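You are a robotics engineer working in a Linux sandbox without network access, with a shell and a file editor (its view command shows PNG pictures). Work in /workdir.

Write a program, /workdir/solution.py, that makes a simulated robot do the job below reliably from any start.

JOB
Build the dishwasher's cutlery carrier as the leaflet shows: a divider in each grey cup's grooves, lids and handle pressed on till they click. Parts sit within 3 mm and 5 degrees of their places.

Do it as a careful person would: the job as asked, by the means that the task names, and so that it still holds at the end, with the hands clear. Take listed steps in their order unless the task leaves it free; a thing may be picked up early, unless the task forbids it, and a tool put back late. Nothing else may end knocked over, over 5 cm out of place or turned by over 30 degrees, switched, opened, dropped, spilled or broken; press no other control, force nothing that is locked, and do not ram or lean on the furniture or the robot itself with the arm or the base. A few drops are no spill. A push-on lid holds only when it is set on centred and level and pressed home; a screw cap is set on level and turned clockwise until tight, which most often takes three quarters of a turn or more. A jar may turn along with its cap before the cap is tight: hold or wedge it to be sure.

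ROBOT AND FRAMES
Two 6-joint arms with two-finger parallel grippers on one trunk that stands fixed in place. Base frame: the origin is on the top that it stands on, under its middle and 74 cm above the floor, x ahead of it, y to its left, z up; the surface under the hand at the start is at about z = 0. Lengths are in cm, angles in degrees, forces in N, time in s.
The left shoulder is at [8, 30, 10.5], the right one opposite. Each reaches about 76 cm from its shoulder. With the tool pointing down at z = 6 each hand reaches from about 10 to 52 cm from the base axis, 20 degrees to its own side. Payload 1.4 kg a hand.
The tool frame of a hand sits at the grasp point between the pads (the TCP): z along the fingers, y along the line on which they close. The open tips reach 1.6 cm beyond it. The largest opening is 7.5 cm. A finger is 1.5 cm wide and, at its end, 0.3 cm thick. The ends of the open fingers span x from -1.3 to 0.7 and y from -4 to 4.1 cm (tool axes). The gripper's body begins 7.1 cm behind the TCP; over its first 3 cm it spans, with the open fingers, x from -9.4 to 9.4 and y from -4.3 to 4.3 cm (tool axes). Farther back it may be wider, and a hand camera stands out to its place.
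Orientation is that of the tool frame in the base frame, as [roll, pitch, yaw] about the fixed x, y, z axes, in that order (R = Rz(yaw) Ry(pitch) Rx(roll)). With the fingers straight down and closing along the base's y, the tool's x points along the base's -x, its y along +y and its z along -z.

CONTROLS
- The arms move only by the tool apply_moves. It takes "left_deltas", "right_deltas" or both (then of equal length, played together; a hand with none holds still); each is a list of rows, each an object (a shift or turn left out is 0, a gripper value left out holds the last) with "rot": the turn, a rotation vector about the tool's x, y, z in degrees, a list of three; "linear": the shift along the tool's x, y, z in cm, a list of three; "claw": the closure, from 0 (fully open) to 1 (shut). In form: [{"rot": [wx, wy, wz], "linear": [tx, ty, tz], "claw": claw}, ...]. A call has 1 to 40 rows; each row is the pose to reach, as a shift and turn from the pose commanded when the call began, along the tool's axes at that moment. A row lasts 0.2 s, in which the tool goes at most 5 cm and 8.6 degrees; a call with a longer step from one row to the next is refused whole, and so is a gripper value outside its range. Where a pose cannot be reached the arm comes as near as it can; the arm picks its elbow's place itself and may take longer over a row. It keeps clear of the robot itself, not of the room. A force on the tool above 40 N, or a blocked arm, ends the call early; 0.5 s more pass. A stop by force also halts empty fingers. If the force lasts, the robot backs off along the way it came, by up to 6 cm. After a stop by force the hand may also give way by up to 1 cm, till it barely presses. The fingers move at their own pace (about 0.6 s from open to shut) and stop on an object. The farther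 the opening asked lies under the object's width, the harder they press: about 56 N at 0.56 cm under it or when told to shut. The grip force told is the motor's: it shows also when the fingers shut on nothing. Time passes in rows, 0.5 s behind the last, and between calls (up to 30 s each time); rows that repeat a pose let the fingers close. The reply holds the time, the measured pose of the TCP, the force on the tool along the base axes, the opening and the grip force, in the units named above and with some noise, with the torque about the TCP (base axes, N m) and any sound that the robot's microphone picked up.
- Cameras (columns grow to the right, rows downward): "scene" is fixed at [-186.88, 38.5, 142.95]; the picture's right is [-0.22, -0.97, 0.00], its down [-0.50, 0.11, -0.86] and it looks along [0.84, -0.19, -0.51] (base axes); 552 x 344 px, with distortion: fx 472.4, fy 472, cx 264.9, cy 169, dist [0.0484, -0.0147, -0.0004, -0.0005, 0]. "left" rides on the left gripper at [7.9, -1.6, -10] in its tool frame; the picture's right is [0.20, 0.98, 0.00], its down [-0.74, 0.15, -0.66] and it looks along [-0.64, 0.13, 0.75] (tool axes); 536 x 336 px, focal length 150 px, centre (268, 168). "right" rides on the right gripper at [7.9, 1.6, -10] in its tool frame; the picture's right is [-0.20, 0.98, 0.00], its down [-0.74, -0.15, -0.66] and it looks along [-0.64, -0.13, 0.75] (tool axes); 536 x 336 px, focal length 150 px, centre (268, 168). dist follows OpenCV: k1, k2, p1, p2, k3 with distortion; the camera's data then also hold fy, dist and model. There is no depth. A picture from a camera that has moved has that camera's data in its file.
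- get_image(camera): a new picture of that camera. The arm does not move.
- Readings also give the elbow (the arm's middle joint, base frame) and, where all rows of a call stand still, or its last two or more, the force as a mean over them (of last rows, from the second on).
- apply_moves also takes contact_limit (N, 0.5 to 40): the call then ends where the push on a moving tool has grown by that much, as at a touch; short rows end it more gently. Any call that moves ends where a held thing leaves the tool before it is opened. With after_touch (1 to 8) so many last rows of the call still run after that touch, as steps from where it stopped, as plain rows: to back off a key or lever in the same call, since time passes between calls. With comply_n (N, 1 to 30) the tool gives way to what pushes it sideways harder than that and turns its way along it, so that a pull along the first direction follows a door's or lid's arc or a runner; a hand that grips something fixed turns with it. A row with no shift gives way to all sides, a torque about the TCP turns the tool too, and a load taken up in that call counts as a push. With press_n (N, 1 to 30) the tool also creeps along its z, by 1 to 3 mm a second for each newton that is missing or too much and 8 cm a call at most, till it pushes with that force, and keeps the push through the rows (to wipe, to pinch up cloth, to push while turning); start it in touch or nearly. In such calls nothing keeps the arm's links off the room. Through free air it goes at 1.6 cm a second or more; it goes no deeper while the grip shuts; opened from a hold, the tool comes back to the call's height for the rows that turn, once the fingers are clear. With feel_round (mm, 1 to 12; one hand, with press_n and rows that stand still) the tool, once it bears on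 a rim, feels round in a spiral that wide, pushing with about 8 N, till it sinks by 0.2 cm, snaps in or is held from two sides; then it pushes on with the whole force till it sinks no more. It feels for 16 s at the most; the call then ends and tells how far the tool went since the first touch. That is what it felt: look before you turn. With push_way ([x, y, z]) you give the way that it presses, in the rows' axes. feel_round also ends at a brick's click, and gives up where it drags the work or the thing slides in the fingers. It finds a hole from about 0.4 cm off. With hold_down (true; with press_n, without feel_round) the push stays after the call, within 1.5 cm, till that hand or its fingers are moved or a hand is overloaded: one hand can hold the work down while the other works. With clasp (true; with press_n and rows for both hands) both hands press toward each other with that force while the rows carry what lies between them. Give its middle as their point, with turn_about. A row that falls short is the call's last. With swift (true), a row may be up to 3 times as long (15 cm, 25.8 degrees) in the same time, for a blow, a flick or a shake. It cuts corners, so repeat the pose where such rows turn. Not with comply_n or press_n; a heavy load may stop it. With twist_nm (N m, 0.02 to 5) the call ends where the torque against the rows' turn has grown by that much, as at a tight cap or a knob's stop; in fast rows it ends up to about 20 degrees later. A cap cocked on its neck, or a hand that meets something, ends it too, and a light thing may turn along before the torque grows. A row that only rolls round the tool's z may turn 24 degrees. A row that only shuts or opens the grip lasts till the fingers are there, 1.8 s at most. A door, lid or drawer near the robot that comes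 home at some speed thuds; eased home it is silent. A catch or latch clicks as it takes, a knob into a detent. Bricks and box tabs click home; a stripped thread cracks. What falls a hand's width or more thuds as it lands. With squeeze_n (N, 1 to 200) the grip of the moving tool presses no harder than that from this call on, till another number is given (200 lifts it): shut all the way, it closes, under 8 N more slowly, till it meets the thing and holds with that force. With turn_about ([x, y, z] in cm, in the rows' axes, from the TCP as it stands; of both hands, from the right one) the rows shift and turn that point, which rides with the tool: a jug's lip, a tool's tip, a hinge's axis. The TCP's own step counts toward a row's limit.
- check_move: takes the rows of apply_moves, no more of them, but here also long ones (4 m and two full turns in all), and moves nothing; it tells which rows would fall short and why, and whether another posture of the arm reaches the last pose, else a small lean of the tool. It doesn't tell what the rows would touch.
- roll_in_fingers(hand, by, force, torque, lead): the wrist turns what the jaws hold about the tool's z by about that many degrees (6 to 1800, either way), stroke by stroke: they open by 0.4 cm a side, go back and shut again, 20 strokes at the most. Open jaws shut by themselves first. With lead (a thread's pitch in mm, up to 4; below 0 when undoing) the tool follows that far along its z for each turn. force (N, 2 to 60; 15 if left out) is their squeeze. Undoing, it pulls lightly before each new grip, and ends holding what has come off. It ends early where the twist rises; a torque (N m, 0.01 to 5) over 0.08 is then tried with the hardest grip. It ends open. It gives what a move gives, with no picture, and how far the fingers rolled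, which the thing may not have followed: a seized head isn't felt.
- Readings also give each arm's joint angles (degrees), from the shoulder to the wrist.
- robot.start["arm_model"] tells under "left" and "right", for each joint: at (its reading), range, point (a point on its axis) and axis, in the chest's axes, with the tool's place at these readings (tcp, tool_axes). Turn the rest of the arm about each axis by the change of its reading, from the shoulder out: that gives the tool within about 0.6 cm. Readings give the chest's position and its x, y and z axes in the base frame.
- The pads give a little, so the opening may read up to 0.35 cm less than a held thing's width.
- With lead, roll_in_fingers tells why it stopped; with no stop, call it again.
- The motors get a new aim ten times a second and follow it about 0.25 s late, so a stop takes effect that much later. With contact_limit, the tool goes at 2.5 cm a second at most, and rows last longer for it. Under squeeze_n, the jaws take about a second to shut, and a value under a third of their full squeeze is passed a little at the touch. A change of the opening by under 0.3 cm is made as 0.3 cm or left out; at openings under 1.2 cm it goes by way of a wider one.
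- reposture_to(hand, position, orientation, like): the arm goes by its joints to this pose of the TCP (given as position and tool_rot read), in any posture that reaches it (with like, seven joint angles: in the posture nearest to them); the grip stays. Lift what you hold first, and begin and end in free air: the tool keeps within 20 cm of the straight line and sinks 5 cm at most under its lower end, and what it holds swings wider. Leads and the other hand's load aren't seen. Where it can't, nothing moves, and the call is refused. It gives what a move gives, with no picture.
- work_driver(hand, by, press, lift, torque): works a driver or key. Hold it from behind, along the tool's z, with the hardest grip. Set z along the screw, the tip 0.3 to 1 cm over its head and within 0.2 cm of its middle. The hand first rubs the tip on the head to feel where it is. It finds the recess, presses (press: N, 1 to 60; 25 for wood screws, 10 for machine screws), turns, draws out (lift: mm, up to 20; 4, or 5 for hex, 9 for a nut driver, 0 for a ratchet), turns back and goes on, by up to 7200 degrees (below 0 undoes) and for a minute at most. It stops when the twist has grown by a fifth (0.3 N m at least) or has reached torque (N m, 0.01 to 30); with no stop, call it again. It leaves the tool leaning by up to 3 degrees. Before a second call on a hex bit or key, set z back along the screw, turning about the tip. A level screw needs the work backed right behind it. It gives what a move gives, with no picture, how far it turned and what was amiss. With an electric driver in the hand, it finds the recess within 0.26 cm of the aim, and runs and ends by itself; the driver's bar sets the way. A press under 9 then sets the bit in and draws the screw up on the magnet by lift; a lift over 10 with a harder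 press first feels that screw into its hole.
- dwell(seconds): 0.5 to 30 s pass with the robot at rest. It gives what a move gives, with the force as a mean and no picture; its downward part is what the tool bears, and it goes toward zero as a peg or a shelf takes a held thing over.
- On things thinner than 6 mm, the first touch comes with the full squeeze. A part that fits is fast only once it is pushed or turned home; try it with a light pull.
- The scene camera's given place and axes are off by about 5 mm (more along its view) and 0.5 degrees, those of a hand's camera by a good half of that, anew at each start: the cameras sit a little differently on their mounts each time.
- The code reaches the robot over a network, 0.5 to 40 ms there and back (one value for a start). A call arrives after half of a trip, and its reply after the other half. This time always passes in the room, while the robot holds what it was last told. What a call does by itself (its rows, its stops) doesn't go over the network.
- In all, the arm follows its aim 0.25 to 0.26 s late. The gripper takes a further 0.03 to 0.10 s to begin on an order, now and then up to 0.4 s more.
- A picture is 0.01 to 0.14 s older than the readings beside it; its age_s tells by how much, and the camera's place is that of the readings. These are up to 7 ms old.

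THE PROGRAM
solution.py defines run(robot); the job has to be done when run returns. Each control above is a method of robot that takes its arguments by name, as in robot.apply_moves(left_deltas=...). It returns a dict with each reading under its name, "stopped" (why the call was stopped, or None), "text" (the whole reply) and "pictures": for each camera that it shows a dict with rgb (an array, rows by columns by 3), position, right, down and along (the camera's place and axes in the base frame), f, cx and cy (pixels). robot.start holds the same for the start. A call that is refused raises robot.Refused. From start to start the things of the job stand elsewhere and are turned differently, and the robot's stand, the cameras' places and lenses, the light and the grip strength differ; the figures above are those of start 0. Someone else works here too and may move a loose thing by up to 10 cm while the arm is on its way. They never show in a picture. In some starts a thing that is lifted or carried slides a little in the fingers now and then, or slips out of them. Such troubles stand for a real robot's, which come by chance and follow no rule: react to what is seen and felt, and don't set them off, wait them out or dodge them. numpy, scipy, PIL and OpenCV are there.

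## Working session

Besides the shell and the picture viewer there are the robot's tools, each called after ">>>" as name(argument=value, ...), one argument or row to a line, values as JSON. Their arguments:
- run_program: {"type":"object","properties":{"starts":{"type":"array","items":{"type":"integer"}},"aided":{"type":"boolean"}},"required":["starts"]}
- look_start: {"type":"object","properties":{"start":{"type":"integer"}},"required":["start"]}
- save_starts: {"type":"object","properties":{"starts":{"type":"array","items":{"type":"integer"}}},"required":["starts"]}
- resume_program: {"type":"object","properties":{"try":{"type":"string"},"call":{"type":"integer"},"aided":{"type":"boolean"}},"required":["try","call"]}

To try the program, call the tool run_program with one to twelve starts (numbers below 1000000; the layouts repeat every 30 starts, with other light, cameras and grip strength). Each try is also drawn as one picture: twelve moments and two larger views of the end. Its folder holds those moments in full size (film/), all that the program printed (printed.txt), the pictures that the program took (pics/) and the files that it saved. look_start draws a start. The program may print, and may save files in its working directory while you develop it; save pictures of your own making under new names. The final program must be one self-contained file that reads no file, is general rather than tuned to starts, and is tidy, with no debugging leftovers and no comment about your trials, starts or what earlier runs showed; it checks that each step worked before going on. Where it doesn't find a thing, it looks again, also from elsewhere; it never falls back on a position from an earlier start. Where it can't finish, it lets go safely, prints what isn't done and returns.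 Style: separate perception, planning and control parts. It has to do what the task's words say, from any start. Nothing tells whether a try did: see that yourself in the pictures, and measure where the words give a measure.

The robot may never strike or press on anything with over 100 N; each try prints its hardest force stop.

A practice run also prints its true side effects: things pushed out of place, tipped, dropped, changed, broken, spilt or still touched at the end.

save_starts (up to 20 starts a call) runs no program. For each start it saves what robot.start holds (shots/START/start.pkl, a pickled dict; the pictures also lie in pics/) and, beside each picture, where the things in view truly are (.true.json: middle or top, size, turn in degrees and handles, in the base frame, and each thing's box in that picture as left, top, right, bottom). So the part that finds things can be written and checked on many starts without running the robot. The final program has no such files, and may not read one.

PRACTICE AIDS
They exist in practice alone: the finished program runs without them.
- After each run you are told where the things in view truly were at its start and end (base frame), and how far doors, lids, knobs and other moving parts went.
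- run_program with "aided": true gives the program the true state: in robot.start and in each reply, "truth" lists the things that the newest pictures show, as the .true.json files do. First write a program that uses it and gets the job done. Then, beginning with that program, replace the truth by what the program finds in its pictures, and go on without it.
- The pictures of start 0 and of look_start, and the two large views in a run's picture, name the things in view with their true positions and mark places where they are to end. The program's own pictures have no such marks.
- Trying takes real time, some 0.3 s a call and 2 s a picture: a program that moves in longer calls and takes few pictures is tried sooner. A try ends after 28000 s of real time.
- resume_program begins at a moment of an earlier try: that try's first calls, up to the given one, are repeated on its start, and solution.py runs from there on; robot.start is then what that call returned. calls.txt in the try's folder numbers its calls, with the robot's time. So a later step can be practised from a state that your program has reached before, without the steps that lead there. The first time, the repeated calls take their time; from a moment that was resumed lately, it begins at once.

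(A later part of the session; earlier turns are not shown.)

```bash
cd /workdir && cat src/e_planning.py
```

```text
# ======================================================================================
# Planning
# ======================================================================================

class Room:
    """What one arm has to keep clear of, with the other one in some posture or where it is."""

    FAR = 4.0

    def __init__(self, world, hand, without=(), other_at=None):
        self.hand, other = hand, world.other(hand)
        self.things = [(part.kind, np.float32(inverse(part.pose()))) for part in world.parts
                       if part.parent is not hand and part not in without] + [(TRUNK, np.eye(4))]
        frames = other.frames(other.joints if other_at is None else other_at)
        self.other = [np.float32(row[::2]) for row in arm_balls(frames)]

    def gaps(self, points, radii=0.0):
        """How far the balls of each row stay from all things, up to FAR."""
        points, radii = np.float32(points), np.broadcast_to(np.float32(radii), points.shape[1])
        gaps, reach = np.full(points.shape[:2], self.FAR), self.FAR + radii[:, None]
        for kind, to_own in self.things:
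            own = carry(to_own, points)
            near = np.nonzero(((own > kind.plain.low - reach) & (own < kind.plain.high + reach)).all(2))
            gaps[near] = np.minimum(gaps[near], kind.distance(own[near]) - radii[near[1]])
        return gaps.min(1)

    def clearance(self, joints, dots, floor=0.0, headroom=3.0):
        """The least gap at each posture. The dots, in the tool frame, outline the fingers and what they hold."""
        frames = self.hand.frames(joints)
        centres, radii = arm_balls(frames)
        dots = carry(frames[-1], dots)
        to_other = np.linalg.norm(np.float32(centres[:, ::2, None]) - self.other[0], axis=3) - self.other[1]
        to_base = np.linalg.norm(centres[:, 13:] - arm_base(self.hand.sign)[:3, 3], axis=2) - radii[13:]
        return np.minimum.reduce([self.gaps(centres, radii), self.gaps(dots),
                                  (centres[..., 2] - radii).min(1) - headroom, dots[..., 2].min(1) - floor,
                                  (to_other.min(2) - radii[::2]).min(1) - 3, to_base.min(1) - 7])

    def aloft(self, postures, dots):
        """Which postures are free and keep the hand above whatever else may stand on the table."""
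        tools = self.hand.frames(postures)[-1]
        high = (tools[:, 2, 3] > 16) & ((tools @ self.hand.mount())[:, 2, 3] > 16)
        high[high] = self.clearance(postures[high], dots, floor=2.5) > 2
        return high

    def route(self, start, goal, dots, rng):
        """Postures that lead from start to goal through free air: two trees grow from the ends till they meet."""
        at_start, at_goal = self.clearance(np.array([start, goal]), dots, floor=2.5)

        def farthest(a, b):
            path = beads_of_joints(a, b)
            from_start, to_goal = (np.abs(path - end).max(1) for end in (start, goal))
            needed = np.minimum(np.minimum(at_start + from_start / 15, at_goal + to_goal / 15) - 0.2, 1.5)
            blocked = np.nonzero(self.clearance(path, dots, floor=2.5) < needed)[0]
            return path[max(blocked[0] - 2, 0)] if len(blocked) else b

        def straightened(corners):
            stops = np.concatenate([np.linspace(a, b, 4)[:-1] for a, b in zip(corners, corners[1:])] + [corners[-1:]])
            kept = [0]
            while kept[-1] < len(stops) - 1:
                kept.append(next(k for k in range(len(stops) - 1, kept[-1], -1)
                                 if k == kept[-1] + 1 or np.allclose(farthest(stops[kept[-1]], stops[k]), stops[k])))
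            return stops[kept]

        if np.allclose(farthest(start, goal), goal):
            return [start, goal]
        vias = (start + rng.uniform(-0.1, 1.1, (500, 6)) * (goal - start) + rng.normal(0, 1, (500, 6)) * [8, 10, 10, 10, 15, 20]
                + rng.uniform(0, 1, (500, 6)) * [0, -30, -10, -30, 0, 0])
        vias = np.clip(vias, JOINT_LOW + 4, JOINT_HIGH - 4)
        vias = vias[self.aloft(vias, dots)]
        trees = [[start]], [[goal]]
        for count, via in enumerate(sorted(vias, key=lambda via: effort(start, via) + effort(via, goal))):
            for tree in trees[::(-1) ** count]:
                chain = min(tree, key=lambda chain: effort(chain[-1], via))
                via = farthest(chain[-1], via)
                tree.append(chain + [via])
            if np.allclose(trees[0][-1][-1], trees[1][-1][-1]):
                return straightened(straightened(trees[1][-1] + trees[0][-1][-2::-1])[::-1])
        raise Setback(f"no free way for the {self.hand.side} arm")


def effort(start, end):
    return np.linalg.norm((end - start) * [1, 1, 1, 0.7, 0.5, 0.3])


def beads_of_joints(start, end, step=2.0):
    count = int(np.ceil(np.max(np.abs(end - start) * [1, 1, 1, 0.7, 0.5, 0.4]) / step)) + 1
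    return np.linspace(start, end, max(count, 2))


def finger_dots(opening, shut=None):
    """Points along the edges of both fingers, in the tool frame, and along their ends while they close that far."""
    stages = [(opening, 8)] + [(width, 4) for width in np.arange(shut or opening, opening, 0.6)]
    return np.concatenate([beads(corners[k], corners[k + 4], 0.6)
                           for width, edges in stages for corners in finger_corners(width) for k in range(edges)])


def survey_joints(sign, swing, roll=0):
    """A high posture that looks over the table; swing turns the arm toward the trunk and roll the camera."""
    joints = solve_joints(sign, pointing_down([26, 30 * sign, 26], 0, 30))
    joints[[0, 5]] = swing, roll
    return joints


def parked_joints(sign):
    return survey_joints(sign, -25)


SWEEP = [(-50, 100), (-10, 100), (30, 100), (70, 90), (80, 30), (65, -100), (15, -100), (-35, -100)]


def best_views(world, picture, targets, direction):
    """Postures from which the picture's camera shows the targets, the nearest and most along the direction first."""
    def merits(postures):
        tools = hand.frames(postures)[-1]
        cameras = tools @ hand.mount()
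        rays, seen = targets - cameras[:, None, :3, 3], carry(inverse(cameras), targets)
        distances = np.linalg.norm(rays, axis=2)
        shown = picture.shows(seen) & (seen[..., 2] > 0.55 * distances)
        apart = np.linalg.norm(targets - tools[:, None, :3, 3], axis=2).min(1) > 10
        return apart * shown.mean(1) ** 3 * np.mean((rays @ direction / distances) ** 2 / distances, 1)

    hand, room = picture.hand, Room(world, picture.hand)
    postures = world.rng.uniform([-40, -30, 30, -60, 25, -112], [110, 80, 150, 82, 155, 112], (30000, 6))
    for jitter in (6, 3, 0):
        postures = postures[np.argsort(-merits(postures))[:1500]]
        postures = postures[room.aloft(postures, finger_dots(hand.opening))][:60]
        if jitter:
            postures = (postures + world.rng.normal(0, jitter, (60, *postures.shape))).reshape(-1, 6)
            postures = np.clip(postures, JOINT_LOW + 8, JOINT_HIGH - 8)
    return postures


class Grip:
    """A way to hold a part: the tool's pose in the part's axes, the width held, the opening and the way back.

    In a makeshift grip the fingertips may touch what the part lies on.
    """

    def __init__(self, kind, pose, width, opening, cost=0.0, makeshift=False):
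        self.kind, self.pose, self.width, self.opening = kind, pose, width, opening
        self.cost, self.makeshift = cost, makeshift
        self.back = inverse(pose) @ raised(pose, 3.4) if kind is HANDLE and not makeshift else shift(0, 0, -4.6)

    def balls(self):
        """Centres, in the part's axes, and radii of balls along the open fingers and round body and camera."""
        fingers = finger_dots(self.opening)
        balls = np.concatenate([np.c_[fingers, np.full(len(fingers), 0.45 if self.makeshift else 0.1)]]
                               + [beads(first, last, 0.9 * first[3]) for link, first, last in ARM_BALLS if link == 6])
        return carry(self.pose, balls[:, :3]), balls[:, 3]

    def clears_part(self):
        centres, radii = self.balls
        return np.all(self.kind.distance(centres) > radii)

    def clears(self, other):
        """Whether the other hand can hold the part in that grip at the same time."""
        (centres, radii), (other_centres, other_radii) = self.balls, other.balls
        return np.all(cdist(centres, other_centres) > radii[:, None] + other_radii + 1.0)


@functools.cache
def grips_of(kind):
    """All grips on a part that leave fingers and camera clear of the rest of it."""
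    if kind in CUPS:
        ways = [((side * 2.75, y, 8.9), 90, 0.3, 2.6, 0) for side in (1, -1) for y in (-2, 2)]
        ways += [((0, side * 4.35, z), 0, 0.3, 2.6, cost) for side in (1, -1) for z, cost in ((8.9, 0.3), (9.4, 0.8))]
    elif kind in LIDS:
        ways = [((0, 0, 2.8), 0, 1.15, 3.2, 0), ((0, 0, 2.8), 90, 3.0, 5.2, 0.8)]
    elif kind is DIVIDER:
        ways = [((0, 0, z), 0, 0.27, 2.2, cost) for z, cost in ((8.2, 0), (8.7, 0.5))]
    else:
        ways = [((x, 0, 16.5), 0, 2.35, 5.0, abs(x) / 3) for x in (-4.3, 0, 4.3)]
    grips = [Grip(kind, end @ pointing_down(point, facing + about, pitch), width, opening,
                  cost + abs(pitch - 15) / 20 + max(pitch - 30, 0) / 12)
             for point, facing, width, opening, cost in ways for end in kind.ends
             for about in (0, 180) for pitch in (-20, -10, 0, 10, 17, 24, 30, 36, 43, 50)]
    return list(filter(Grip.clears_part, grips))


@functools.cache
def makeshift_grips(kind):
    """Grips from all round for a part that has tumbled, away from where it is properly held."""
    across_x, across_y, across_z = turn("z", 90), np.eye(4), turn("x", 90)
    if kind in CUPS:
        ways = [((x, y, z), across_y, 0.3) for x in (-0.6, 0, 0.6) for y in (-4.35, 4.35) for z in (9.6, 10)]
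        ways += [((0, y, z), across_x, 5.8) for y in (-3, 3) for z in (1.5, 5)]
    elif kind in LIDS:
        ways = [((0, y, 0.85), across_x, 5.8) for y in (-3.3, 0, 3.3)]
        ways += [((x, y, 0.5), across_z, 1.0) for x in (-2.3, 2.3) for y in (-2.7, 2.7)]
    elif kind is DIVIDER:
        ways = [((0, 0, z), across_x, 5.1) for z in (1.2, 3)] + [((x, 0, 2), across_y, 0.27) for x in (-1.8, 1.8)]
    else:
        ways = [((x, 0, 17.3), across_z, 0.65) for x in (-9, 9)] + [((x, 0, 12), across_x, 0.6) for x in (-13.75, 13.75)]
    grips = [Grip(kind, end @ shift(*point) @ across @ turn("y", angle) @ turn("z", about) @ shift(0, 0, -beyond),
                  width, min(width + 2.4, OPEN), 4 + 2 * beyond, makeshift=True)
             for point, across, width in ways for end in kind.ends
             for angle in range(0, 360, 10) for about in (0, 180) for beyond in (0.2, 0.7)]
    return list(filter(Grip.clears_part, grips))


class Place:
    """Where a part is taken or left, and the poses by which it gets there."""

    def __init__(self, pose, way=(), entry=None):
        self.pose, self.way, self.entry = pose, list(way) or [raised(pose, 3)], entry


class Entry:
    """How a part goes into its seat: leaning, it dips in with one corner, is drawn to the walls and set upright."""

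    def __init__(self, seat, corner, flip):
        self.seat, self.corner, self.flip = seat, np.array(corner), flip
        self.half, self.leans, self.dip, self.back, self.over = self.figures(seat.kind)
        self.tip = shift(*self.corner * self.half, 0)

    @staticmethod
    def figures(kind):
        """Half the entering size, the leans, the dip, and the corner's offsets before and after it is drawn."""
        if kind in CUPS:
            return (2.9, 4.5), (8, 5), 0.65, (-0.25, -0.35), (0.3, 0.25)
        if kind in LIDS:
            return (2.55, 4.15), (7, 4.5), 0.55, (-0.35, -0.35), (0.25, 0.25)
        if kind is DIVIDER:
            return (2.55, 0), (12, 0), 0.55, (-0.6, 0), (0.35, 0)
        return (13.75, 1.0), (0, 16), 0.9, (0, -0.4), (0, 0.5)

    def pose(self, height, toward=(0, 0), leaning=(0, 0)):
        """The part's pose with its leading corner that high over its final place."""
        about_y, about_x = self.corner * self.leans * leaning
        at_tip = shift(*self.corner * toward, height) @ turn("y", about_y) @ turn("x", -about_x)
        return self.seat.pose() @ self.tip @ at_tip @ inverse(self.tip) @ self.flip

    def approach(self):
        """Poses that lead to the waiting one; the handle comes in from the side, astride the cups."""
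        aside = [self.pose(self.seat.depth + 2, (0, 8 * self.corner[0]), (1, 1))]
        return aside * (self.seat.kind is HANDLE) + [self.waiting()]

    def waiting(self):
        return self.pose(self.seat.depth + 1.5, (0.7 * (self.seat.kind in CUPS), 0), (1, 1))

    def poised(self):
        return self.pose(self.seat.depth + 0.35, self.back, (1, 1))

    def stages(self, sweep):
        """For each rim that the part has to pass, its paths as speed and poses.

        In the direction in which no leaning helps, the part is swept to and fro on the rim till it drops in.
        """
        def feel(height, toward=(0, 0), leaning=(0, 0)):
            return [self.pose(height, toward + way * sweep * unguided, leaning) for way in (0, 1, -1, 0)]

        low, drawn, unguided = self.seat.depth - self.dip, (self.back[0], self.over[1]), np.equal(self.leans, 0)
        dip = [self.pose(low, self.back, (1, 1))]
        rise = [self.pose(low, drawn, (1, 1)), self.pose(low, drawn, (1, 0)), self.pose(low, (self.over[0], 0), (1, 0)),
                self.pose(low, (self.over[0], 0)), self.pose(max(low - 0.3, 0))]
        if self.seat.depth > GROOVE_DEPTH:
            return [[(0.4, dip + rise)], [(0.15, feel(GROOVE_DEPTH - 0.35) + [self.pose(GROOVE_DEPTH - 0.9)])]]
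        if unguided.any():
            return [[(0.15, feel(low, self.back, (1, 1))), (0.4, rise + [self.pose(low - 0.8)])]]
        return [[(0.4, dip + rise)]]

    def reached(self, pose, wanted):
        """Whether a part at this pose is about as low as wanted, and not beside the seat."""
        aside = np.abs((inverse(self.seat.pose()) @ pose @ self.flip)[:2, 3])
        return (self.height(pose) < self.height(wanted) + (1.0 if self.seat.kind is HANDLE else 0.52)
                and np.all(aside < (0.7, 0.35 if self.seat.kind is DIVIDER else 0.7)))

    def height(self, pose):
        """How far the highest corner of a part at this pose is above its final place."""
        return carry(inverse(self.seat.pose()) @ pose @ self.flip, CUBE * [*self.half, 0])[:, 2].max()

    def place(self):
        return Place(self.pose(0), self.approach() + [self.poised(), self.pose(self.seat.depth)], self)


class Seat:
    """A place in the carrier or a stand: what goes there, into which part, how deep, and with how much play."""

    def __init__(self, kind, holder, local, depth, play):
        self.kind, self.holder, self.local, self.depth, self.play = kind, holder, local, depth, play
        self.slack = play + (kind not in CLICKING) * spread(0, 0, 0.5, 0.5, 0.5, 0)
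        self.part, self.pushes = None, 0

    def pose(self):
        return self.holder.pose() @ self.local

    def fill(self, part, doubt=0.0):
        """Takes the part to sit here, or up to about `doubt` higher."""
        self.part = part
        part.put(self.holder, self.local, self.play + spread(0, 0, doubt, 0, 0, 0), self.slack)

    def rise(self):
        """How high its part stands above its place."""
        return (inverse(self.local) @ self.part.local())[2, 3]

    def places(self):
        both = Entry.figures(self.kind)[1][1] > 0
        return [Entry(self, (x, y), end @ turn("z", yaw)).place()
                for x in (1, -1) for y in (1, -1)[:1 + both] for end in self.kind.ends for yaw in (0, 180)]


class Step:
    """One hand takes a part with a grip and carries or drags it to a place; with no place, it keeps hold."""

    def __init__(self, part=None, hand=None, grip=None, place=None, cost=np.inf, drags=False):
        self.part, self.hand, self.grip, self.place, self.cost, self.drags = part, hand, grip, place, cost, drags


class Mover:
    """Finds the best way to bring one part somewhere, setting it down in between if need be."""

    RELAY_COST = 2.0

    def __init__(self, world, part, along=(), whim=0.0, grips=None):
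        self.part, self.grips = part, grips_of(part.kind) if grips is None else grips
        self.held = isinstance(part.parent, Hand)
        if self.held:
            grip = part.parent.grip
            self.grips = self.grips + [Grip(part.kind, inverse(part.local()), grip.width, grip.opening, 0, grip.makeshift)]
        self.options = [(hand, grip) for hand in world.hands.values() for grip in self.grips]
        self.grip_costs = [grip.cost for _, grip in self.options] + world.rng.uniform(0, whim, len(self.options))
        self.rooms = {hand: Room(world, hand, [part, *along], parked_joints(-hand.sign)) for hand in world.hands.values()}
        self.room = next(iter(self.rooms.values()))

    def postures(self, place):
        """The joints for every hand and grip: at the place, drawn back from it and on the way to it."""
        tools = np.array([[place.pose @ grip.pose, place.pose @ grip.pose @ grip.back, *place.way @ grip.pose]
                          for grip in self.grips])
        return np.concatenate([hand.joints_for(tools) for hand in self.rooms])

    def reach_costs(self, place):
        """Joints near their limits count against a way, as does, for an entry, a stretched and so less steady arm."""
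        joints = self.postures(place)
        room = joint_room(joints).min(1)
        stretch = [np.linalg.norm((place.pose - arm_base(hand.sign))[:2, 3]) for hand, _ in self.options]
        costs = 8 / np.maximum(room, 1) + np.abs(joints[:, 0, 4] - 90) / 40
        return np.where(room > 3 - self.held, costs + bool(place.entry) * (np.maximum(stretch, 41) - 41) / 2.5, np.inf)

    def costs(self, place, wanted=True):
        """What speaks against each of the wanted hands and grips at a place."""
        costs, joints = np.where(wanted, self.reach_costs(place), np.inf), self.postures(place)
        groups = [(hand, grip.makeshift, grip.opening, grip.width) for hand, grip in self.options]
        for (hand, makeshift, *widths), group in itertools.groupby(np.nonzero(costs < np.inf)[0], lambda k: groups[k]):
            index, dots = list(group), finger_dots(*widths) - [0, 0, 1.1 * makeshift]
            gaps = self.rooms[hand].clearance(joints[index].reshape(-1, 6), dots, *(-0.1, 0.6) * makeshift)
            gaps = gaps.reshape(len(index), -1).min(1)
            costs[index] += np.where(gaps > 0.2, 0.4 / np.maximum(gaps, 0.1), np.inf)
        return costs

    def fits(self, place):
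        """Whether the part itself finds room on its way to an entry."""
        return self.room.gaps(carry(np.array(place.way[:-1]), self.part.kind.dots)).min() > 0.05

    def taking(self):
        if self.held:
            return np.array([0 if option == (self.part.parent, self.grips[-1]) else np.inf for option in self.options])
        return self.costs(Place(self.part.pose())) + self.grip_costs

    def direct(self, goals):
        steps = [Step(self.part, *self.options[costs.argmin()], goal, costs.min()) for goal in goals
                 for costs in [self.taking + self.costs(goal, self.taking < np.inf)]]
        return cheapest(steps)

    def spots(self, avoid=(), count=7):
        """Free places on the table in front of the robot, the roomiest first, each turned in many ways."""
        grid = np.array(list(itertools.product(range(16, 42, 2), range(-24, 15, 2), [1.0])))
        ring = carry(turn("z", np.arange(0, 360, 20)), np.array([[3.0, 0, 0], [5.5, 0, 0]])).reshape(-1, 3)
        merits = self.room.gaps(grid[:, None] + ring)
        merits = np.where(merits > 0.6, merits - np.abs(grid[:, 0] - 28) / 15, -np.inf)
        for point in avoid:
            merits[np.linalg.norm(grid[:, :2] - point[:2], axis=1) < 8] = -np.inf
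        spots = []
        while len(spots) < count and merits.max() > -np.inf:
            spots.append(grid[np.argmax(merits)])
            merits[np.linalg.norm(grid - spots[-1], axis=1) < 6] = -np.inf
        return [Place(on_table(*spot[:2], yaw)) for spot in spots for yaw in range(0, 360, 30)]

    def relayed(self, goals):
        """The first step of the best way over a spot on the table."""
        leaving = np.min([self.costs(goal) for goal in goals], 0) + self.grip_costs
        spots = self.spots()
        wanted = np.minimum(self.taking, leaving) < np.inf
        table = np.array([self.reach_costs(spot) for spot in spots])
        checked = set()
        while len(spots):
            totals = (table + self.taking).min(1) + (table + leaving).min(1) + self.RELAY_COST
            best = np.argmin(totals)
            if best in checked or totals[best] == np.inf:
                return Step(self.part, *self.options[np.argmin(table[best] + self.taking)], spots[best], totals[best])
            table[best] = self.costs(spots[best], wanted)
            checked.add(best)
        return Step()


def cheapest(steps):
    return min(steps, key=lambda step: step.cost, default=Step())


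def first_possible(planners):
    return next((step for planner in planners if (step := planner()).cost < np.inf), Step())


def choose_step(world, parts, seat, whim):
    """The best next step toward getting one of the parts into the seat; with whim, other grips get their turn."""
    movers = [Mover(world, part, whim=whim) for part in parts]
    goals = list(filter(movers[0].fits, seat.places()))
    step = cheapest([mover.direct(goals) for mover in movers])
    if step.cost > 5 and goals and seat.kind in CUPS + LIDS:
        return cheapest([step] + [mover.relayed(goals) for mover in movers])
    return step


def choose_rescue(world, part, whim, pose=None):
    """The best way to pick up a part at all, where it is or if it lay at that pose."""
    proper, pose = grips_of(part.kind), part.pose() if pose is None else pose
    grips = [grip for grip in proper + makeshift_grips(part.kind) if carry(pose, grip.balls[0])[:, 2].min() > -1.2]
    mover = Mover(world, part, whim=whim, grips=grips)
    return cheapest(Step(part, hand, grip, cost=cost + 6 * (not any(map(grip.clears, proper))))
                    for cost, (hand, grip) in zip(mover.costs(Place(pose)) + mover.grip_costs, mover.options) if cost < np.inf)


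def loose_lids(world):
    return [part for part in world.parts if part.kind in LIDS and part.parent is None]


def choose_drag(world, part, whim):
    """A way to draw a tumbled part, the fingertips pressed on its upper face, to where it can be picked up."""
    kind, pose = part.kind, part.pose()
    axis = np.abs(pose[2, :3]).argmax()
    normal, half = np.eye(3)[axis] * np.sign(pose[2, axis]), kind.plain.high[axis] - kind.middle[axis]
    face = shift(*kind.middle + half * normal) @ aimed(normal)
    mover = Mover(world, part, whim=whim, grips=[
        Grip(kind, face @ pointing_down((0, 0, 0), yaw, pitch) @ shift(0, 0, -1.5), 3.0, 3.0, pitch / 20, makeshift=True)
        for yaw in range(0, 360, 20) for pitch in (0, 12, 24)])
    x, y, z = (pose @ face)[:3, 3]
    flat = shift(x, y, 2 * half) @ inverse(aimed((pose @ face)[:3, 2])) @ shift(-x, -y, -z) @ pose
    moves = world.rng.uniform(-1, 1, (2500, 3)) * [22, 22, 110] * world.rng.uniform(0.3, 1, (2500, 1))
    ways = on_table(*(np.linspace(0, 1, 9)[:, None, None] * moves + [x, y, 0]).T) @ shift(-x, -y, 0)
    ways = ways[(ways[:, -1] @ flat @ face)[:, 0, 3] > 12]
    roominess = mover.room.gaps(carry(ways[:, -1] @ flat, kind.dots[::3]))
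    solid, steps = Room(world, mover.room.hand, [part, *loose_lids(world)]), []
    for k in np.argsort(np.linalg.norm(ways[:, -1, :2] @ [x, y, 0, 1] - [x, y], axis=1) / 6 - roominess)[:250]:
        swept, place = carry(ways[k] @ pose, kind.dots), Place(ways[k, -1] @ pose, ways[k] @ pose)
        if len(steps) < 15 and roominess[k] > 0.3 and np.diff(np.minimum(solid.gaps(swept), 0)).min() > -0.2:
            costs = mover.taking + mover.costs(place, mover.taking < np.inf) - 3 * np.minimum(mover.room.gaps(swept), 0).sum()
            if costs.min() < np.inf:
                afterwards = min(choose_rescue(world, part, whim, ways[k, -1] @ flat).cost, 30) - roominess[k]
                steps.append(Step(part, *mover.options[costs.argmin()], place, costs.min() + afterwards, drags=True))
    return cheapest(steps)


def choose_hand_over(world, part, seat, whim):
    """A place in mid-air where the other hand can take over a held part, with a grip that can seat it.

    Failing that, it takes the part so that it can give it back with such a grip, or at least put it away.
    """
    giver, taker, proper = part.parent, world.other(part.parent), grips_of(part.kind)
    holding = Grip(part.kind, inverse(part.local()), giver.grip.width, giver.grip.opening)
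    mover = Mover(world, part)
    leaving = np.min([mover.costs(goal) for goal in filter(mover.fits, seat.places())], 0, initial=np.inf) + mover.grip_costs
    seating = {hand: [(cost, grip) for cost, (own, grip) in zip(leaving, mover.options)
                      if own is hand and grip in proper and cost < np.inf] for hand in (giver, taker)}
    offers = seating[taker] + [(20 + grip.cost, grip) for grip in proper if giver.grip.makeshift]
    offers += [(10 + grip.cost, grip) for grip in proper + makeshift_grips(part.kind)
               if any(grip.clears(back) for _, back in seating[giver])]
    poses = np.tile(np.eye(4), (6000, 1, 1))
    poses[:, :3, :3] = Rotation.random(len(poses), world.rng).as_matrix()
    poses[:, :3, 3] = world.rng.uniform([22, -12, 22], [38, 12, 32], (len(poses), 3))
    postures = giver.joints_for(poses)
    handy = joint_room(postures) > 15
    handy[handy] = mover.rooms[giver].aloft(postures[handy], np.r_[finger_dots(giver.grip.opening), carry(part.local(), part.kind.dots)])
    poses, postures = poses[handy] @ part.local(), postures[handy]
    for cost, grip in sorted(offers, key=lambda offer: offer[0] + world.rng.uniform(0, whim)):
        if holding.clears(grip):
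            joints = taker.joints_for(poses[:, None] @ grip.pose @ np.array([np.eye(4), grip.back]))
            room = np.minimum(joint_room(joints).min(1), joint_room(postures))
            for k in np.argsort(-room)[:5]:
                if room[k] > 12 and Room(world, taker, [part], postures[k]).clearance(joints[k], finger_dots(grip.opening)).min() > 0:
                    return Step(part, taker, grip, Place(poses[k]), cost)
    return Step()


HANDY_YAW = 76


def awkwardness(x, y, yaw):
    """How far the carrier stands from where the arms reach it best from above."""
    return np.hypot(x - 22, 0.7 * (y + 10)) + np.maximum(np.abs(yaw % 180 - HANDY_YAW) - 10, 0) / 4


def haul_paths(world, frame):
    """Ways of the carrier to a handier place, the best first: its poses, the points swept and the lids in the way."""
    members, start = frame.members(), np.r_[frame.pose()[:2, 3], heading(frame.pose())]
    lids = loose_lids(world)
    room = Room(world, world.hands["right"], members + lids)
    dots = np.concatenate([carry(inverse(frame.pose()) @ part.pose(), part.kind.dots[::3]) for part in members])
    goals = np.mgrid[18:31:2, -28:-3:2, 56:110:10].reshape(3, -1).T.astype(float)
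    goals[:, 2] = start[2] + (goals[:, 2] - start[2] + 90) % 180 - 90
    gains = awkwardness(*start) - awkwardness(*goals.T) - np.linalg.norm((goals - start) * [1, 1, 0.25], axis=1) / 10
    options = []
    for gain, goal in sorted(zip(gains, goals), key=lambda pair: -pair[0])[:150]:
        path = on_table(*np.linspace(start, goal, 9).T)
        swept = carry(path, dots)
        gaps = [room.gaps(swept)] + [lid.kind.distance(carry(inverse(lid.pose()), swept.reshape(-1, 3)))
                                     .reshape(9, -1).min(1) for lid in lids]
        blocked, *met = [np.any(row < np.minimum(row[0] - 0.1 + np.arange(9) / 4, 1.2)) for row in gaps]
        if not blocked and gain - 3 * sum(met) > 1.5:
            options.append((gain - 3 * sum(met), path[1:], swept, list(itertools.compress(lids, met))))
    return [option[1:] for option in sorted(options, key=lambda option: -option[0])]


def choose_haul(world, frame):
    """The best step toward drawing the carrier to a handier place: by one of its parts, or a lid out of the way."""
    members = frame.members()
    movers = [(Mover(world, part).taking, Mover(world, part, members)) for part in members if part.kind is not DIVIDER]
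    for path, swept, lids in haul_paths(world, frame)[:10]:
        steps = []
        for taking, mover in movers:
            way = path @ inverse(frame.pose()) @ mover.part.pose()
            costs = taking + mover.costs(Place(way[-1], way), taking < np.inf)
            steps.append(Step(mover.part, *mover.options[costs.argmin()], Place(way[-1], way), costs.min(), drags=True))
        if lids:
            mover = Mover(world, lids[0])
            steps = [mover.direct(mover.spots(swept.reshape(-1, 3)[::5]))]
        if cheapest(steps).cost < 8:
            return cheapest(steps)
    return Step()
```

```bash
cd /workdir && cat src/f_control.py src/g_job.py | cut -c1-200 | head -330
```

```text
# ======================================================================================
# Control
# ======================================================================================

class Arm:
    """Moves one arm and keeps the world's readings up to date."""

    FRICTION = np.array([0.2, 0.25, 0.25, 0.25, 0.3, 0.25])
    STIFFNESS = np.array([80, 80, 80, 10, 10, 10])

    def __init__(self, robot, world, side):
        self.robot, self.world, self.side = robot, world, side
        self.hand = world.hands[side]
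        self.hand.read(robot.start)
        self.aim, self.trim = self.hand.joints, np.zeros(6)
        self.clicked, self.latest = False, None

    def listen(self, reply):
        self.clicked |= "snap" in reply["text"]
        return reply

    def play(self, postures, opening=None, **options):
        """Commands these postures, one to a row. Returns False if the arm was stopped."""
        for first in range(0, len(postures), 40):
            batch = np.array(postures[first:first + 40])
            tools = link_frames(self.hand.sign, np.vstack([self.aim, batch]))[-1]
            rows = [{"linear": twist[:3].tolist(), "rot": np.degrees(twist[3:]).tolist()}
                    for twist in map(to_twist, inverse(tools[0]) @ tools[1:])]
            if opening is not None:
                rows[0]["claw"] = float(1 - opening / OPEN)
            try:
                reply = self.listen(self.robot.apply_moves(**{self.side + "_deltas": rows}, **options))
            except self.robot.Refused as refusal:
                raise Setback(f"a move was refused: {refusal}") from refusal
            for hand in self.world.hands.values():
                hand.read(reply)
            self.aim, self.trim = (self.hand.joints, np.zeros(6)) if reply["stopped"] else (batch[-1], self.trim)
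            self.check_load()
            if reply["stopped"]:
                return False
        return True

    def check_load(self):
        part = self.world.load(self.hand)
        if part and not self.holds(self.hand.grip):
            part.lose()
            raise Setback(f"the {part.kind.name} slipped out of the fingers")

    def holds(self, grip):
        return max(0.85 * grip.width - 0.2, 0.1) < self.hand.opening < grip.width + 0.3

    def follow(self, corners, speed=4.0, **options):
        """Runs through postures at up to `speed` cm a row, starting and ending gently."""
        path = np.concatenate([beads_of_joints(a, b, 0.5) for a, b in zip(corners, corners[1:])])
        tools = link_frames(self.hand.sign, path)[-1]
        steps = inverse(tools[:-1]) @ tools[1:]
        turns = np.degrees(Rotation.from_matrix(steps[:, :3, :3]).magnitude())
        rows = np.r_[0, np.cumsum(np.maximum(np.linalg.norm(steps[:, :3, 3], axis=1) / speed, turns / min(7.5, 4 * speed)) + 1e-6)]
        count = int(np.ceil(rows[-1])) + 1 + 2 * (rows[-1] > 0.7)
        paces = np.minimum(np.minimum(np.arange(1, count + 1), np.arange(count, 0, -1) - 0.3) / 2.5, 1)
        marks = np.cumsum(paces) / paces.sum() * rows[-1]
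        return self.play(np.stack([np.interp(marks, rows, joint) for joint in path.T], 1), **options)

    def travel(self, goal, opening=None):
        """Goes to a posture round whatever is in the way."""
        load, dots = self.world.load(self.hand), finger_dots(max(self.hand.opening, opening or 0))
        if load:
            dots = np.concatenate([dots, carry(load.local(), load.kind.dots)])
        corners = Room(self.world, self.hand).route(self.hand.joints, goal, dots, self.world.rng)
        self.relax()
        arrived = self.follow([self.aim, *corners[1:]], 3.0 if load else 4.0, opening=opening)
        self.relax()
        if not arrived or np.abs(self.hand.joints - goal).max() > 8:
            raise Setback(f"the {self.side} arm was stopped on its way")

    def relax(self):
        """In free air the arm rests where it is told to, so there the readings can set a lost aim right."""
        self.trim = np.zeros(6)
        if np.abs(self.aim - self.hand.joints).max() > 1.0:
            self.aim = self.hand.joints

    def joints_for(self, tool):
        joints = self.hand.joints_for(tool)
        if np.min(joint_room(joints)) < 0.7:
            raise Setback(f"out of the {self.side} arm's reach")
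        return joints

    def slide(self, *tools, speed=1.5, **options):
        """Takes the tool along straight lines, leading each joint by what its friction holds back."""
        corners = [self.aim]
        last, joints = self.hand.pose(), self.hand.joints
        for tool in tools:
            count = int(np.ceil(max(np.divide(gap(last, tool), (1.0, 3.0))) + 1e-6))
            postures = self.joints_for(np.array([between(last, tool, (k + 1) / count) for k in range(count)]))
            leads = self.FRICTION * np.tanh(np.diff(np.vstack([joints, postures]), axis=0) / 0.08)
            corners += list(postures + self.trim + leads)
            last, joints = tool, postures[-1]
        return self.follow(corners, speed, **options)

    def settle(self, tool, within=0.1, point=np.zeros(3), tries=3):
        """Slides to a pose and corrects till a point of the tool lies that near its place."""
        for _ in range(tries):
            if not self.slide(tool):
                raise Setback(f"the {self.side} hand met something")
            self.trim = np.clip(self.trim + 0.5 * (self.joints_for(tool) - self.hand.joints), -1.5, 1.5)
            miss = carry(self.hand.pose(), point[None])[0] - carry(tool, point[None])[0]
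            if np.linalg.norm(miss * [1, 1, 0.7]) < within and gap(self.hand.pose(), tool)[1] < 0.7:
                break

    def press(self, point):
        """Pushes straight down on a point, harder and harder till something clicks, and tells whether it did.

        Each soft joint is led by as much as it takes to bring up the force.
        """
        rest = self.hand.joints + self.trim
        axes = joint_axes(self.hand.sign, self.hand.frames(self.hand.joints))
        per_newton = -np.degrees((axes[2] + axes[3] * point[1] - axes[4] * point[0]) / 100 / self.STIFFNESS)
        for newtons in (10, 18, 24, 29, 34, 39):
            clicked_before = self.clicked
            if not self.follow([self.aim, rest + newtons * per_newton], 0.6) or clicked_before:
                break
        self.follow([self.aim, rest], 1.0)
        return self.clicked

    def rise(self):
        """Takes the gripper's body straight up from where it starts, then draws the arm in."""
        start, body = link_frames(self.hand.sign, self.aim)[-1], shift(-3, 0, -8)
        outward = turn("z", -self.hand.sign * self.aim[0])
        postures = []
        for share in np.linspace(0.1, 1, 10):
            pose = raised(start @ body, share * max(34 - (start @ body)[2, 3], 0))
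            pose[:3, :3] = (outward @ turn("y", -35 * share) @ inverse(outward) @ pose)[:3, :3]
            postures.append(solve_joints(self.hand.sign, pose @ inverse(body)))
        self.follow([self.aim, *postures, survey_joints(self.hand.sign, self.aim[0])])

    def grip(self):
        self.play([self.aim], 0, squeeze_n=40)

    def set_opening(self, opening, **options):
        self.play([self.aim] * 2, opening, **options)

    def picture(self):
        shot = self.listen(self.robot.get_image(camera=self.side))["pictures"][self.side]
        self.latest = Picture(shot, self.hand)
        return self.latest

    def look(self, *wanted):
        return self.world.track(self.hand, self.picture(), wanted)


# ======================================================================================
# The job
# ======================================================================================

class Builder:
    """Works through the leaflet, checking each step and looking again when one fails."""

    EASY = 4.5

    def __init__(self, robot):
        self.world = world = World()
        self.arms = {hand: Arm(robot, world, side) for side, hand in world.hands.items()}
        self.frame, self.seats, self.racks, self.setbacks = world.add(FRAME), [], {}, 0
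        for kind in [GREEN_CUP, GREEN_LID] + [BLUE_LID] * 3:
            world.add(kind)
        for kind, stand, xs in ((DIVIDER, DIVIDER_STAND, (-DIVIDER_PITCH, 0, DIVIDER_PITCH)), (HANDLE, HANDLE_STAND, (0,))):
            holder = world.add(stand)
            for x in xs:
                rack = Seat(kind, holder, shift(x, 0, STAND_FLOOR), stand.plain.high[2] - STAND_FLOOR,
                            spread(0.1, 0.07, 0.02, 1, 0.2, 0.5))
                rack.fill(world.add(kind))
                self.racks[rack.part] = rack
        for kind in [LEAFLET] + [GREY_CUP] * 3:
            world.add(kind)

    def note(self, *words):
        pass

    # Looking

    def survey(self):
        """Sweeps both cameras over the table and finds what is on it."""
        pictures = []
        for arm in self.arms.values():
            arm.rise()
        for hand, arm in self.arms.items():
            for count, view in enumerate(SWEEP):
                arm.follow([arm.aim, survey_joints(hand.sign, *view)])
                pictures.append(arm.picture())
                if count < 3:
                    self.world.measure_mount(hand, pictures[-1])
            arm.follow([arm.aim, parked_joints(hand.sign)])
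        calibrate(self.world, pictures)
        for root in self.world.missing():
            find(self.world, pictures, root)

    def look_round(self, point, bearings):
        """Pictures of a place on the table from close by, one from each bearing."""
        hands = [hand for hand in self.arms if not self.world.load(hand)]
        arm, pictures = self.use(max(hands, key=lambda hand: hand.sign * point[1])), []
        targets = np.r_[point[:2], 2.5] + CUBE * [8, 8, 2.5]
        for bearing in bearings:
            if self.face(arm, targets, turn("z", bearing)[:3, :3] @ [0.6, 0, 0.8]):
                arm.look()
                pictures.append(arm.latest)
        return pictures

    def face(self, arm, targets, direction):
        """Brings an arm's camera round to show the targets along a direction, and tells whether there was room."""
        for joints in best_views(self.world, arm.picture(), targets, direction)[::15]:
            with contextlib.suppress(Setback):
                arm.travel(joints)
                return True
        return False

    def look_over(self):
        """Yields batches of pictures of the whole table, from fresh viewpoints."""
        for hand in self.arms:
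            if not self.world.load(hand):
                arm, pictures = self.use(hand), []
                for view in SWEEP:
                    arm.travel(survey_joints(hand.sign, *view + self.world.rng.uniform(-12, 3, 2)))
                    arm.look()
                    pictures.append(arm.latest)
                yield pictures

    def seek(self, root, seat=None):
        """Looks for a missing thing: round the place where it last was, then over the whole table."""
        near, pictures = root.last_place if root.kind in CARRIED else None, []
        seats = [seat for seat in (seat, self.racks.get(root)) if seat and seat.kind is root.kind and seat.holder.root().found]
        for first in () if root.last_place is None else self.world.rng.uniform(0, 120) + np.array([0, 60]):
            pictures += self.look_round(root.last_place, first + np.array([0, 120, 240]))
            if pictures and find(self.world, pictures, root, near, seats, strictness=1.6):
                return
        close = list(pictures)
        for batch in self.look_over():
            pictures += batch
            if find(self.world, pictures, root, strictness=1.3):
                return
        if not (close and find(self.world, close, root, near, seats) or find(self.world, pictures, root)):
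            raise Setback(f"cannot find the {root.kind.name}")

    def confirm(self, arms, *parts):
        """Looks at parts; a thing on the table that no camera shows where it should be counts as lost."""
        fits = [item for arm in arms for item in arm.look(*parts).items()]
        for root in {part.root() for part in parts}:
            own = [fit for part, fit in fits if part.root() is root]
            if root.parent is None and not any(fit.good() for fit in own) and sum(fit.size for fit in own) > 40:
                root.lose()
                raise Setback(f"the {root.kind.name} is not where it was")

    def watcher(self, arm, entry):
        """Brings the other arm's camera round to watch the handle, if there is room for it."""
        other = self.arms[self.world.other(arm.hand)]
        targets = carry(np.array([entry.poised(), entry.pose(entry.seat.depth)]), HANDLE_OUTLINE).reshape(-1, 3)
        return [other] if self.face(other, targets, entry.seat.pose()[:3, 1]) else []

    # Handling

    def use(self, hand):
        """The arm of that hand, the other one having made way."""
        self.park(self.world.other(hand))
        return self.arms[hand]

    def park(self, hand):
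        if np.abs(hand.joints - parked_joints(hand.sign)).max() > 5:
            self.arms[hand].travel(parked_joints(hand.sign))

    def pinch(self, arm, part, grip):
        arm.travel(arm.joints_for(part.pose() @ grip.pose @ grip.back), grip.opening)
        self.confirm([arm], part)
        if np.linalg.norm((inverse(arm.hand.pose()) @ part.pose() @ grip.pose @ grip.back)[:2, 3]) > 0.9:
            arm.slide(part.pose() @ grip.pose @ grip.back)
            self.confirm([arm], part)
        arm.slide(part.pose() @ grip.pose @ shift(*0.65 * grip.back[:3, 3]))
        try:
            self.confirm([arm], part)
            arm.settle(part.pose() @ grip.pose, 0.2, tries=1 if grip.makeshift else 3)
            arm.grip()
            self.note("width", arm.hand.opening)
            if not arm.holds(grip):
                if part.root().parent is None:
                    part.root().lose()
                raise Setback(f"missed the {part.kind.name}")
        except Setback:
            self.withdraw(arm, grip)
            raise
        arm.hand.grip = grip

    def withdraw(self, arm, grip):
        arm.set_opening(grip.opening)
        arm.slide(arm.hand.pose() @ grip.back)

    def grasp(self, arm, part, grip):
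        """Closes the fingers on a part, which from then on rides with that hand."""
        self.pinch(arm, part, grip)
        off = to_twist(inverse(arm.hand.pose()) @ part.pose() @ grip.pose) * [1, 0, 1, 0, 1, 0]
        part.put(arm.hand, from_twist(off) @ inverse(grip.pose), spread(0.12, 0.04, 0.12, 0.4, 0.6, 0.4, about=grip.pose),
                 spread(0.2, 0.01, 0.4, 0.1, 4, 0.1, about=grip.pose))

    def take(self, arm, part, grip):
        """Lifts a part clear of whatever it is in; if it slides to the fingertips, it is put back."""
        rack = self.racks[part] if isinstance(part.parent, Part) else None
        self.grasp(arm, part, grip)
        start, held, room = part.pose(), part.local(), Room(self.world, arm.hand)
        for lift in range(4):
            arm.slide(raised(arm.hand.pose(), 3))
            arm.look(part)
            slid = (part.local() @ inverse(held))[2, 3]
            if lift == 0 and slid > 1.2 and self.setbacks < 4:
                arm.slide(raised(arm.hand.pose(), start[2, 3] - part.pose()[2, 3]), speed=0.8)
                if rack:
                    rack.fill(part, 0.3)
                else:
                    part.lay(start)
                self.withdraw(arm, grip)
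                raise Setback(f"the {part.kind.name} slid in the fingers")
            if room.gaps(carry(part.pose(), part.kind.dots)[None])[0] > 0.1:
                break

    def hand_over(self, step):
        """Passes the held part to the other hand, in mid-air."""
        part, giver, taker = step.part, self.use(step.part.parent), self.arms[step.hand]
        self.note("hand over", part.kind.name, step.hand.side, step.cost, step.grip.makeshift, step.grip.pose[:3, 3], step.place.pose[:3, 3])
        giver.travel(giver.joints_for(step.place.pose @ inverse(part.local())))
        giver.look(part)
        self.grasp(taker, part, step.grip)
        self.withdraw(giver, giver.hand.grip)
        self.park(giver.hand)
        taker.look(part)
```

```bash
cd /workdir && cat src/f_control.py src/g_job.py | cut -c1-200 | tail -n +331
```

```text
    def set_down(self, arm, part, pose):
        arm.travel(arm.joints_for(raised(pose, 3) @ inverse(part.local())))
        arm.look(part)
        arm.slide(raised(pose, -0.1) @ inverse(part.local()), speed=1.0)
        part.lay(pose)

    def enter(self, arm, cameras, part, entry, sweep):
        """One attempt to bring the part from its waiting pose past the rims of the seat."""
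        def tool(pose):
            return pose @ inverse(part.local())

        tip, holder = (part.local() @ entry.flip @ entry.tip)[:3, 3], entry.seat.holder
        self.confirm(cameras, part, holder)
        arm.settle(tool(entry.poised()), 0.25, tip, 2)
        self.confirm(cameras, part, holder)
        arm.settle(tool(entry.poised()), 0.15, tip, 2)
        for paths in entry.stages(sweep):
            for speed, poses in paths:
                arm.slide(*map(tool, poses), speed=speed)
            for camera in cameras:
                camera.look(part, holder)
            self.note("level", entry.height(poses[-1]), entry.height(part.pose()), to_twist(inverse(entry.seat.pose() @ entry.flip) @ part.pose()) * [1, 1, 1, 57, 57, 57])
            if not entry.reached(part.pose(), poses[-1]):
                return False
        return True

    def lower(self, arm, part, seat, tool):
        """Takes a part that is inside its seat down to the bottom, where a lid or the handle has to click."""
        if seat.depth > 1:
            arm.slide(raised(tool, -0.2), speed=1.0, contact_limit=12)
        return part.kind not in CLICKING or seat not in self.seats or arm.press(seat.pose()[:3, 3])

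    def insert(self, arm, part, entry):
        """Seats the held part, trying anew if it meets a rim."""
        def tool(pose):
            return pose @ inverse(part.local())

        seat, cameras, arm.clicked = entry.seat, [arm], False
        arm.travel(arm.joints_for(tool(entry.approach()[0])))
        if part.kind is HANDLE:
            arm.look(part, seat.holder)
            arm.slide(tool(entry.waiting()))
            cameras += self.watcher(arm, entry)
        try:
            for sweep in (0.3, 0.4, 0.4, 0.5):
                if self.enter(arm, cameras, part, entry, sweep) and self.lower(arm, part, seat, tool(entry.pose(0))):
                    self.note("lowered", entry.height(part.pose()))
                    seat.fill(part, 0 if arm.clicked else 0.2 + max(entry.height(part.pose()), 0))
                    return
                self.note("attempt failed")
                arm.slide(tool(entry.pose(seat.depth + 0.5)), tool(entry.waiting()))
                arm.relax()
                for root in (part, seat.holder.root()):
                    root.loosen(root.slack / 4)
            raise Setback(f"the {part.kind.name} does not go in")
        except Setback:
            if part.parent is arm.hand:
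                self.use(arm.hand).slide(*map(tool, entry.approach()[::-1]))
            raise

    def carry_out(self, step):
        arm, part, place = self.use(step.hand), step.part, step.place
        self.note(part.kind.name, step.hand.side, "cost", step.cost, step.grip.pose[:3, 3], place and (place.entry.corner if place.entry else place.pose[:2, 3]))
        if part.parent is not step.hand:
            self.take(arm, part, step.grip)
        if place is None:
            return
        if place.entry:
            self.insert(arm, part, place.entry)
        else:
            self.set_down(arm, part, place.pose)
        self.withdraw(arm, step.grip)
        self.confirm([arm], part)

    def push_home(self, seat):
        """Grips a part that stands too high in its seat and takes it down."""
        part = seat.part
        seat.pushes += 1
        place = Place(raised(part.pose(), -seat.rise()), [part.pose()])
        step = Mover(self.world, part).direct([place])
        self.note("push home", part.kind.name, seat.rise(), step.cost)
        if step.cost < np.inf:
            arm = self.use(step.hand)
            self.pinch(arm, part, step.grip)
            arm.clicked = False
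            try:
                self.lower(arm, part, seat, raised(arm.hand.pose(), -seat.rise()))
                seat.fill(part, 0.3)
            finally:
                self.withdraw(arm, step.grip)
            self.confirm([arm], part)

    def haul(self, step):
        """Draws the carrier across the table by one of its parts."""
        arm, part = self.use(step.hand), step.part
        self.note("haul", part.kind.name, step.hand.side, step.cost, step.place.pose[:2, 3])
        self.pinch(arm, part, step.grip)
        to_tool, to_frame = (inverse(part.pose()) @ pose for pose in (arm.hand.pose(), self.frame.pose()))
        try:
            arm.slide(*[raised(pose, 0.15) @ to_tool for pose in step.place.way], speed=0.8, contact_limit=15)
        finally:
            pose = arm.hand.pose() @ inverse(to_tool) @ to_frame
            self.frame.lay(on_table(*pose[:2, 3], heading(pose)), 0.4)
            self.withdraw(arm, step.grip)
        self.confirm([arm], part, self.frame)

    def drag(self, step):
        """Draws a tumbled part into the open under the fingertips; where it ends up has to be seen."""
        arm, part, grip = self.use(step.hand), step.part, step.grip
        self.note("drag", part.kind.name, step.hand.side, step.cost, part.pose()[:3, 3], step.place.pose[:3, 3], gap(part.pose(), step.place.pose)[1])
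        arm.travel(arm.joints_for(part.pose() @ grip.pose @ grip.back), grip.opening)
        self.confirm([arm], part)
        motions = step.place.way @ inverse(step.place.way[0])
        tool = part.pose() @ grip.pose
        try:
            arm.settle(raised(tool, 0.6), 0.2, tries=2)
            arm.slide(*motions @ raised(tool, -0.7), speed=0.8, contact_limit=20)
        finally:
            part.lay(arm.hand.pose() @ inverse(grip.pose))
            part.lose()
            self.withdraw(arm, grip)
        self.setbacks += 1

    # The leaflet's order

    def next_seat(self):
        """The first empty seat."""
        if not self.seats:
            way = np.sign(np.cos(np.radians(heading(self.frame.pose()) - HANDY_YAW)))
            self.seats = [Seat(kind, self.frame, shift(way * BAY_PITCH * bay, 0, FRAME_FLOOR), FRAME_WALL - FRAME_FLOOR,
                               spread(0.06, 0.07, 0.02, 0.1, 0.1, 0.6))
                          for kind, bay in ((GREY_CUP, 1.5), (GREY_CUP, 0.5), (GREY_CUP, -0.5), (GREEN_CUP, -1.5))]
        cups = [seat.part for seat in self.seats[:4]]
        if len(self.seats) == 4 and all(cups):
            snug = spread(0.03, 0.03, 0.02, 0.2, 0.2, 0.4)
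            self.seats += [Seat(DIVIDER, cup, shift(0, 0, CUP_FLOOR), CUP_HEIGHT - CUP_FLOOR, snug) for cup in cups[:3]]
            self.seats += [Seat(kind, cup, shift(0, 0, CUP_HEIGHT - LID_SKIRT_HEIGHT), LID_SKIRT_HEIGHT, snug)
                           for cup, kind in zip(cups, [BLUE_LID] * 3 + [GREEN_LID])]
            self.seats += [Seat(HANDLE, self.frame, shift(0, 0, FRAME_FLOOR), SOCKET_TOP - FRAME_FLOOR,
                                spread(0.08, 0.08, 0.03, 1.5, 0.1, 0.3))]
        return next((seat for seat in self.seats if seat.part is None), None)

    def advance(self):
        """Does the next thing that the job needs. Returns False once nothing is left."""
        if not self.frame.found:
            self.seek(self.frame)
        seat = self.next_seat()
        proud = [other for other in self.seats if other.part and other.rise() > PROUD and other.pushes < 2]
        if proud and not any(map(self.world.load, self.arms)):
            self.push_home(proud[0])
            return True
        if seat is None:
            return False
        spare = [part for part in self.world.stock
                 if part.kind is seat.kind and all(part is not other.part for other in self.seats)]
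        held = next((part for part in spare if part.parent in self.arms), None)
        step = self.step_with(held, seat) if held else self.step_toward(spare, seat)
        if step.cost == np.inf:
            if held:
                self.let_go(self.arms[held.parent], held)
            raise Setback(f"no way to seat a {seat.kind.name}")
        if held and step.hand is not held.parent:
            self.hand_over(step)
        elif not step.drags:
            self.carry_out(step)
        elif step.part.root() is self.frame:
            self.haul(step)
        else:
            self.drag(step)
        self.setbacks *= seat.part is None
        return True

    def step_toward(self, spare, seat):
        """The next step while the hands are empty. A tumbled part comes first, as it may lie in the way."""
        for part in spare:
            if not part.root().found:
                self.seek(part.root(), seat)
        whim, tumbled = 0.7 * self.setbacks, [part for part in spare if part.parent is None and part.tumbled]
        standing = [part for part in spare if part not in tumbled]
        step = first_possible([lambda: cheapest(self.step_up(part, seat, whim) for part in tumbled),
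                               lambda: self.step_on(standing, seat, whim) if standing else Step(),
                               lambda: cheapest(choose_rescue(self.world, part, whim) for part in standing if self.setbacks)])
        if step.cost == np.inf:
            for part in spare:
                part.root().lose()
        return step

    def step_on(self, parts, seat, whim):
        """The step that takes one of the parts toward the seat or, if that is awkward, the carrier to a handier place."""
        step = choose_step(self.world, parts, seat, whim)
        if step.cost > (2 * self.EASY if seat.kind in CUPS + LIDS else self.EASY):
            return first_possible([lambda: choose_haul(self.world, self.frame), lambda: step])
        return step

    def step_up(self, part, seat, whim):
        """The step that picks up a tumbled part, or draws it into the open if it is hard to get at."""
        step = first_possible([lambda: choose_step(self.world, [part], seat, whim), lambda: choose_rescue(self.world, part, whim)])
        if step.cost > 12 + whim or self.setbacks % 3 == 0 < self.setbacks:
            return first_possible([lambda: choose_drag(self.world, part, whim), lambda: step])
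        return step

    def step_with(self, part, seat):
        """The next step with a part in hand: on to its seat if the grip allows, else to a fresh grip."""
        whim = 0.7 * self.setbacks
        seat_it = functools.partial(choose_step, self.world, [part], seat, whim)
        hand_over = functools.partial(choose_hand_over, self.world, part, seat, whim)
        put_away = functools.partial(self.put_away, part)
        if part.parent.grip.makeshift:
            return first_possible([put_away, hand_over] if part.kind in CUPS else [hand_over, put_away])
        if self.setbacks % 3 == 2:
            return first_possible([put_away, seat_it, hand_over])
        return first_possible([seat_it, hand_over, put_away] if part in self.racks else [seat_it, put_away, hand_over])

    def put_away(self, part):
        """The step that returns a held part to its stand or sets it on the table."""
        mover = Mover(self.world, part)
        return mover.direct(self.racks[part].places() if part in self.racks else mover.spots())

    def work(self):
        for _ in range(80):
            try:
                if not self.advance():
                    return
            except (Setback, ValueError) as setback:
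                print("Setback:", setback)
                self.note("SETBACK", repr(setback))
                self.setbacks += 1
            if self.setbacks > 12:
                return

    def let_go(self, arm, part):
        """Puts a held part away, or else lowers it onto what lies beneath."""
        with contextlib.suppress(Setback):
            step = self.put_away(part)
            if step.cost < np.inf:
                self.carry_out(step)
        if part.parent is arm.hand:
            with contextlib.suppress(Setback):
                arm.slide(raised(arm.hand.pose(), -carry(part.pose(), part.kind.dots)[:, 2].min()), contact_limit=6)
            part.lose()
            self.withdraw(arm, arm.hand.grip)

    def leave(self):
        """Lets go of anything still held, takes the hands away and tells what is left undone."""
        for hand, arm in self.arms.items():
            with contextlib.suppress(Setback):
                if part := self.world.load(hand):
                    self.let_go(arm, part)
                self.park(hand)
        undone = [part.kind for part in self.world.stock if part.kind in CARRIED]
        for seat in self.seats:
            if seat.part and seat.rise() < PROUD:
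                undone.remove(seat.kind)
        print("Not in place: " + ", ".join(kind.name for kind in undone) if undone else "The carrier is built.")


def run(robot):
    builder = Builder(robot)
    try:
        builder.survey()
        builder.work()
    finally:
        builder.leave()
```

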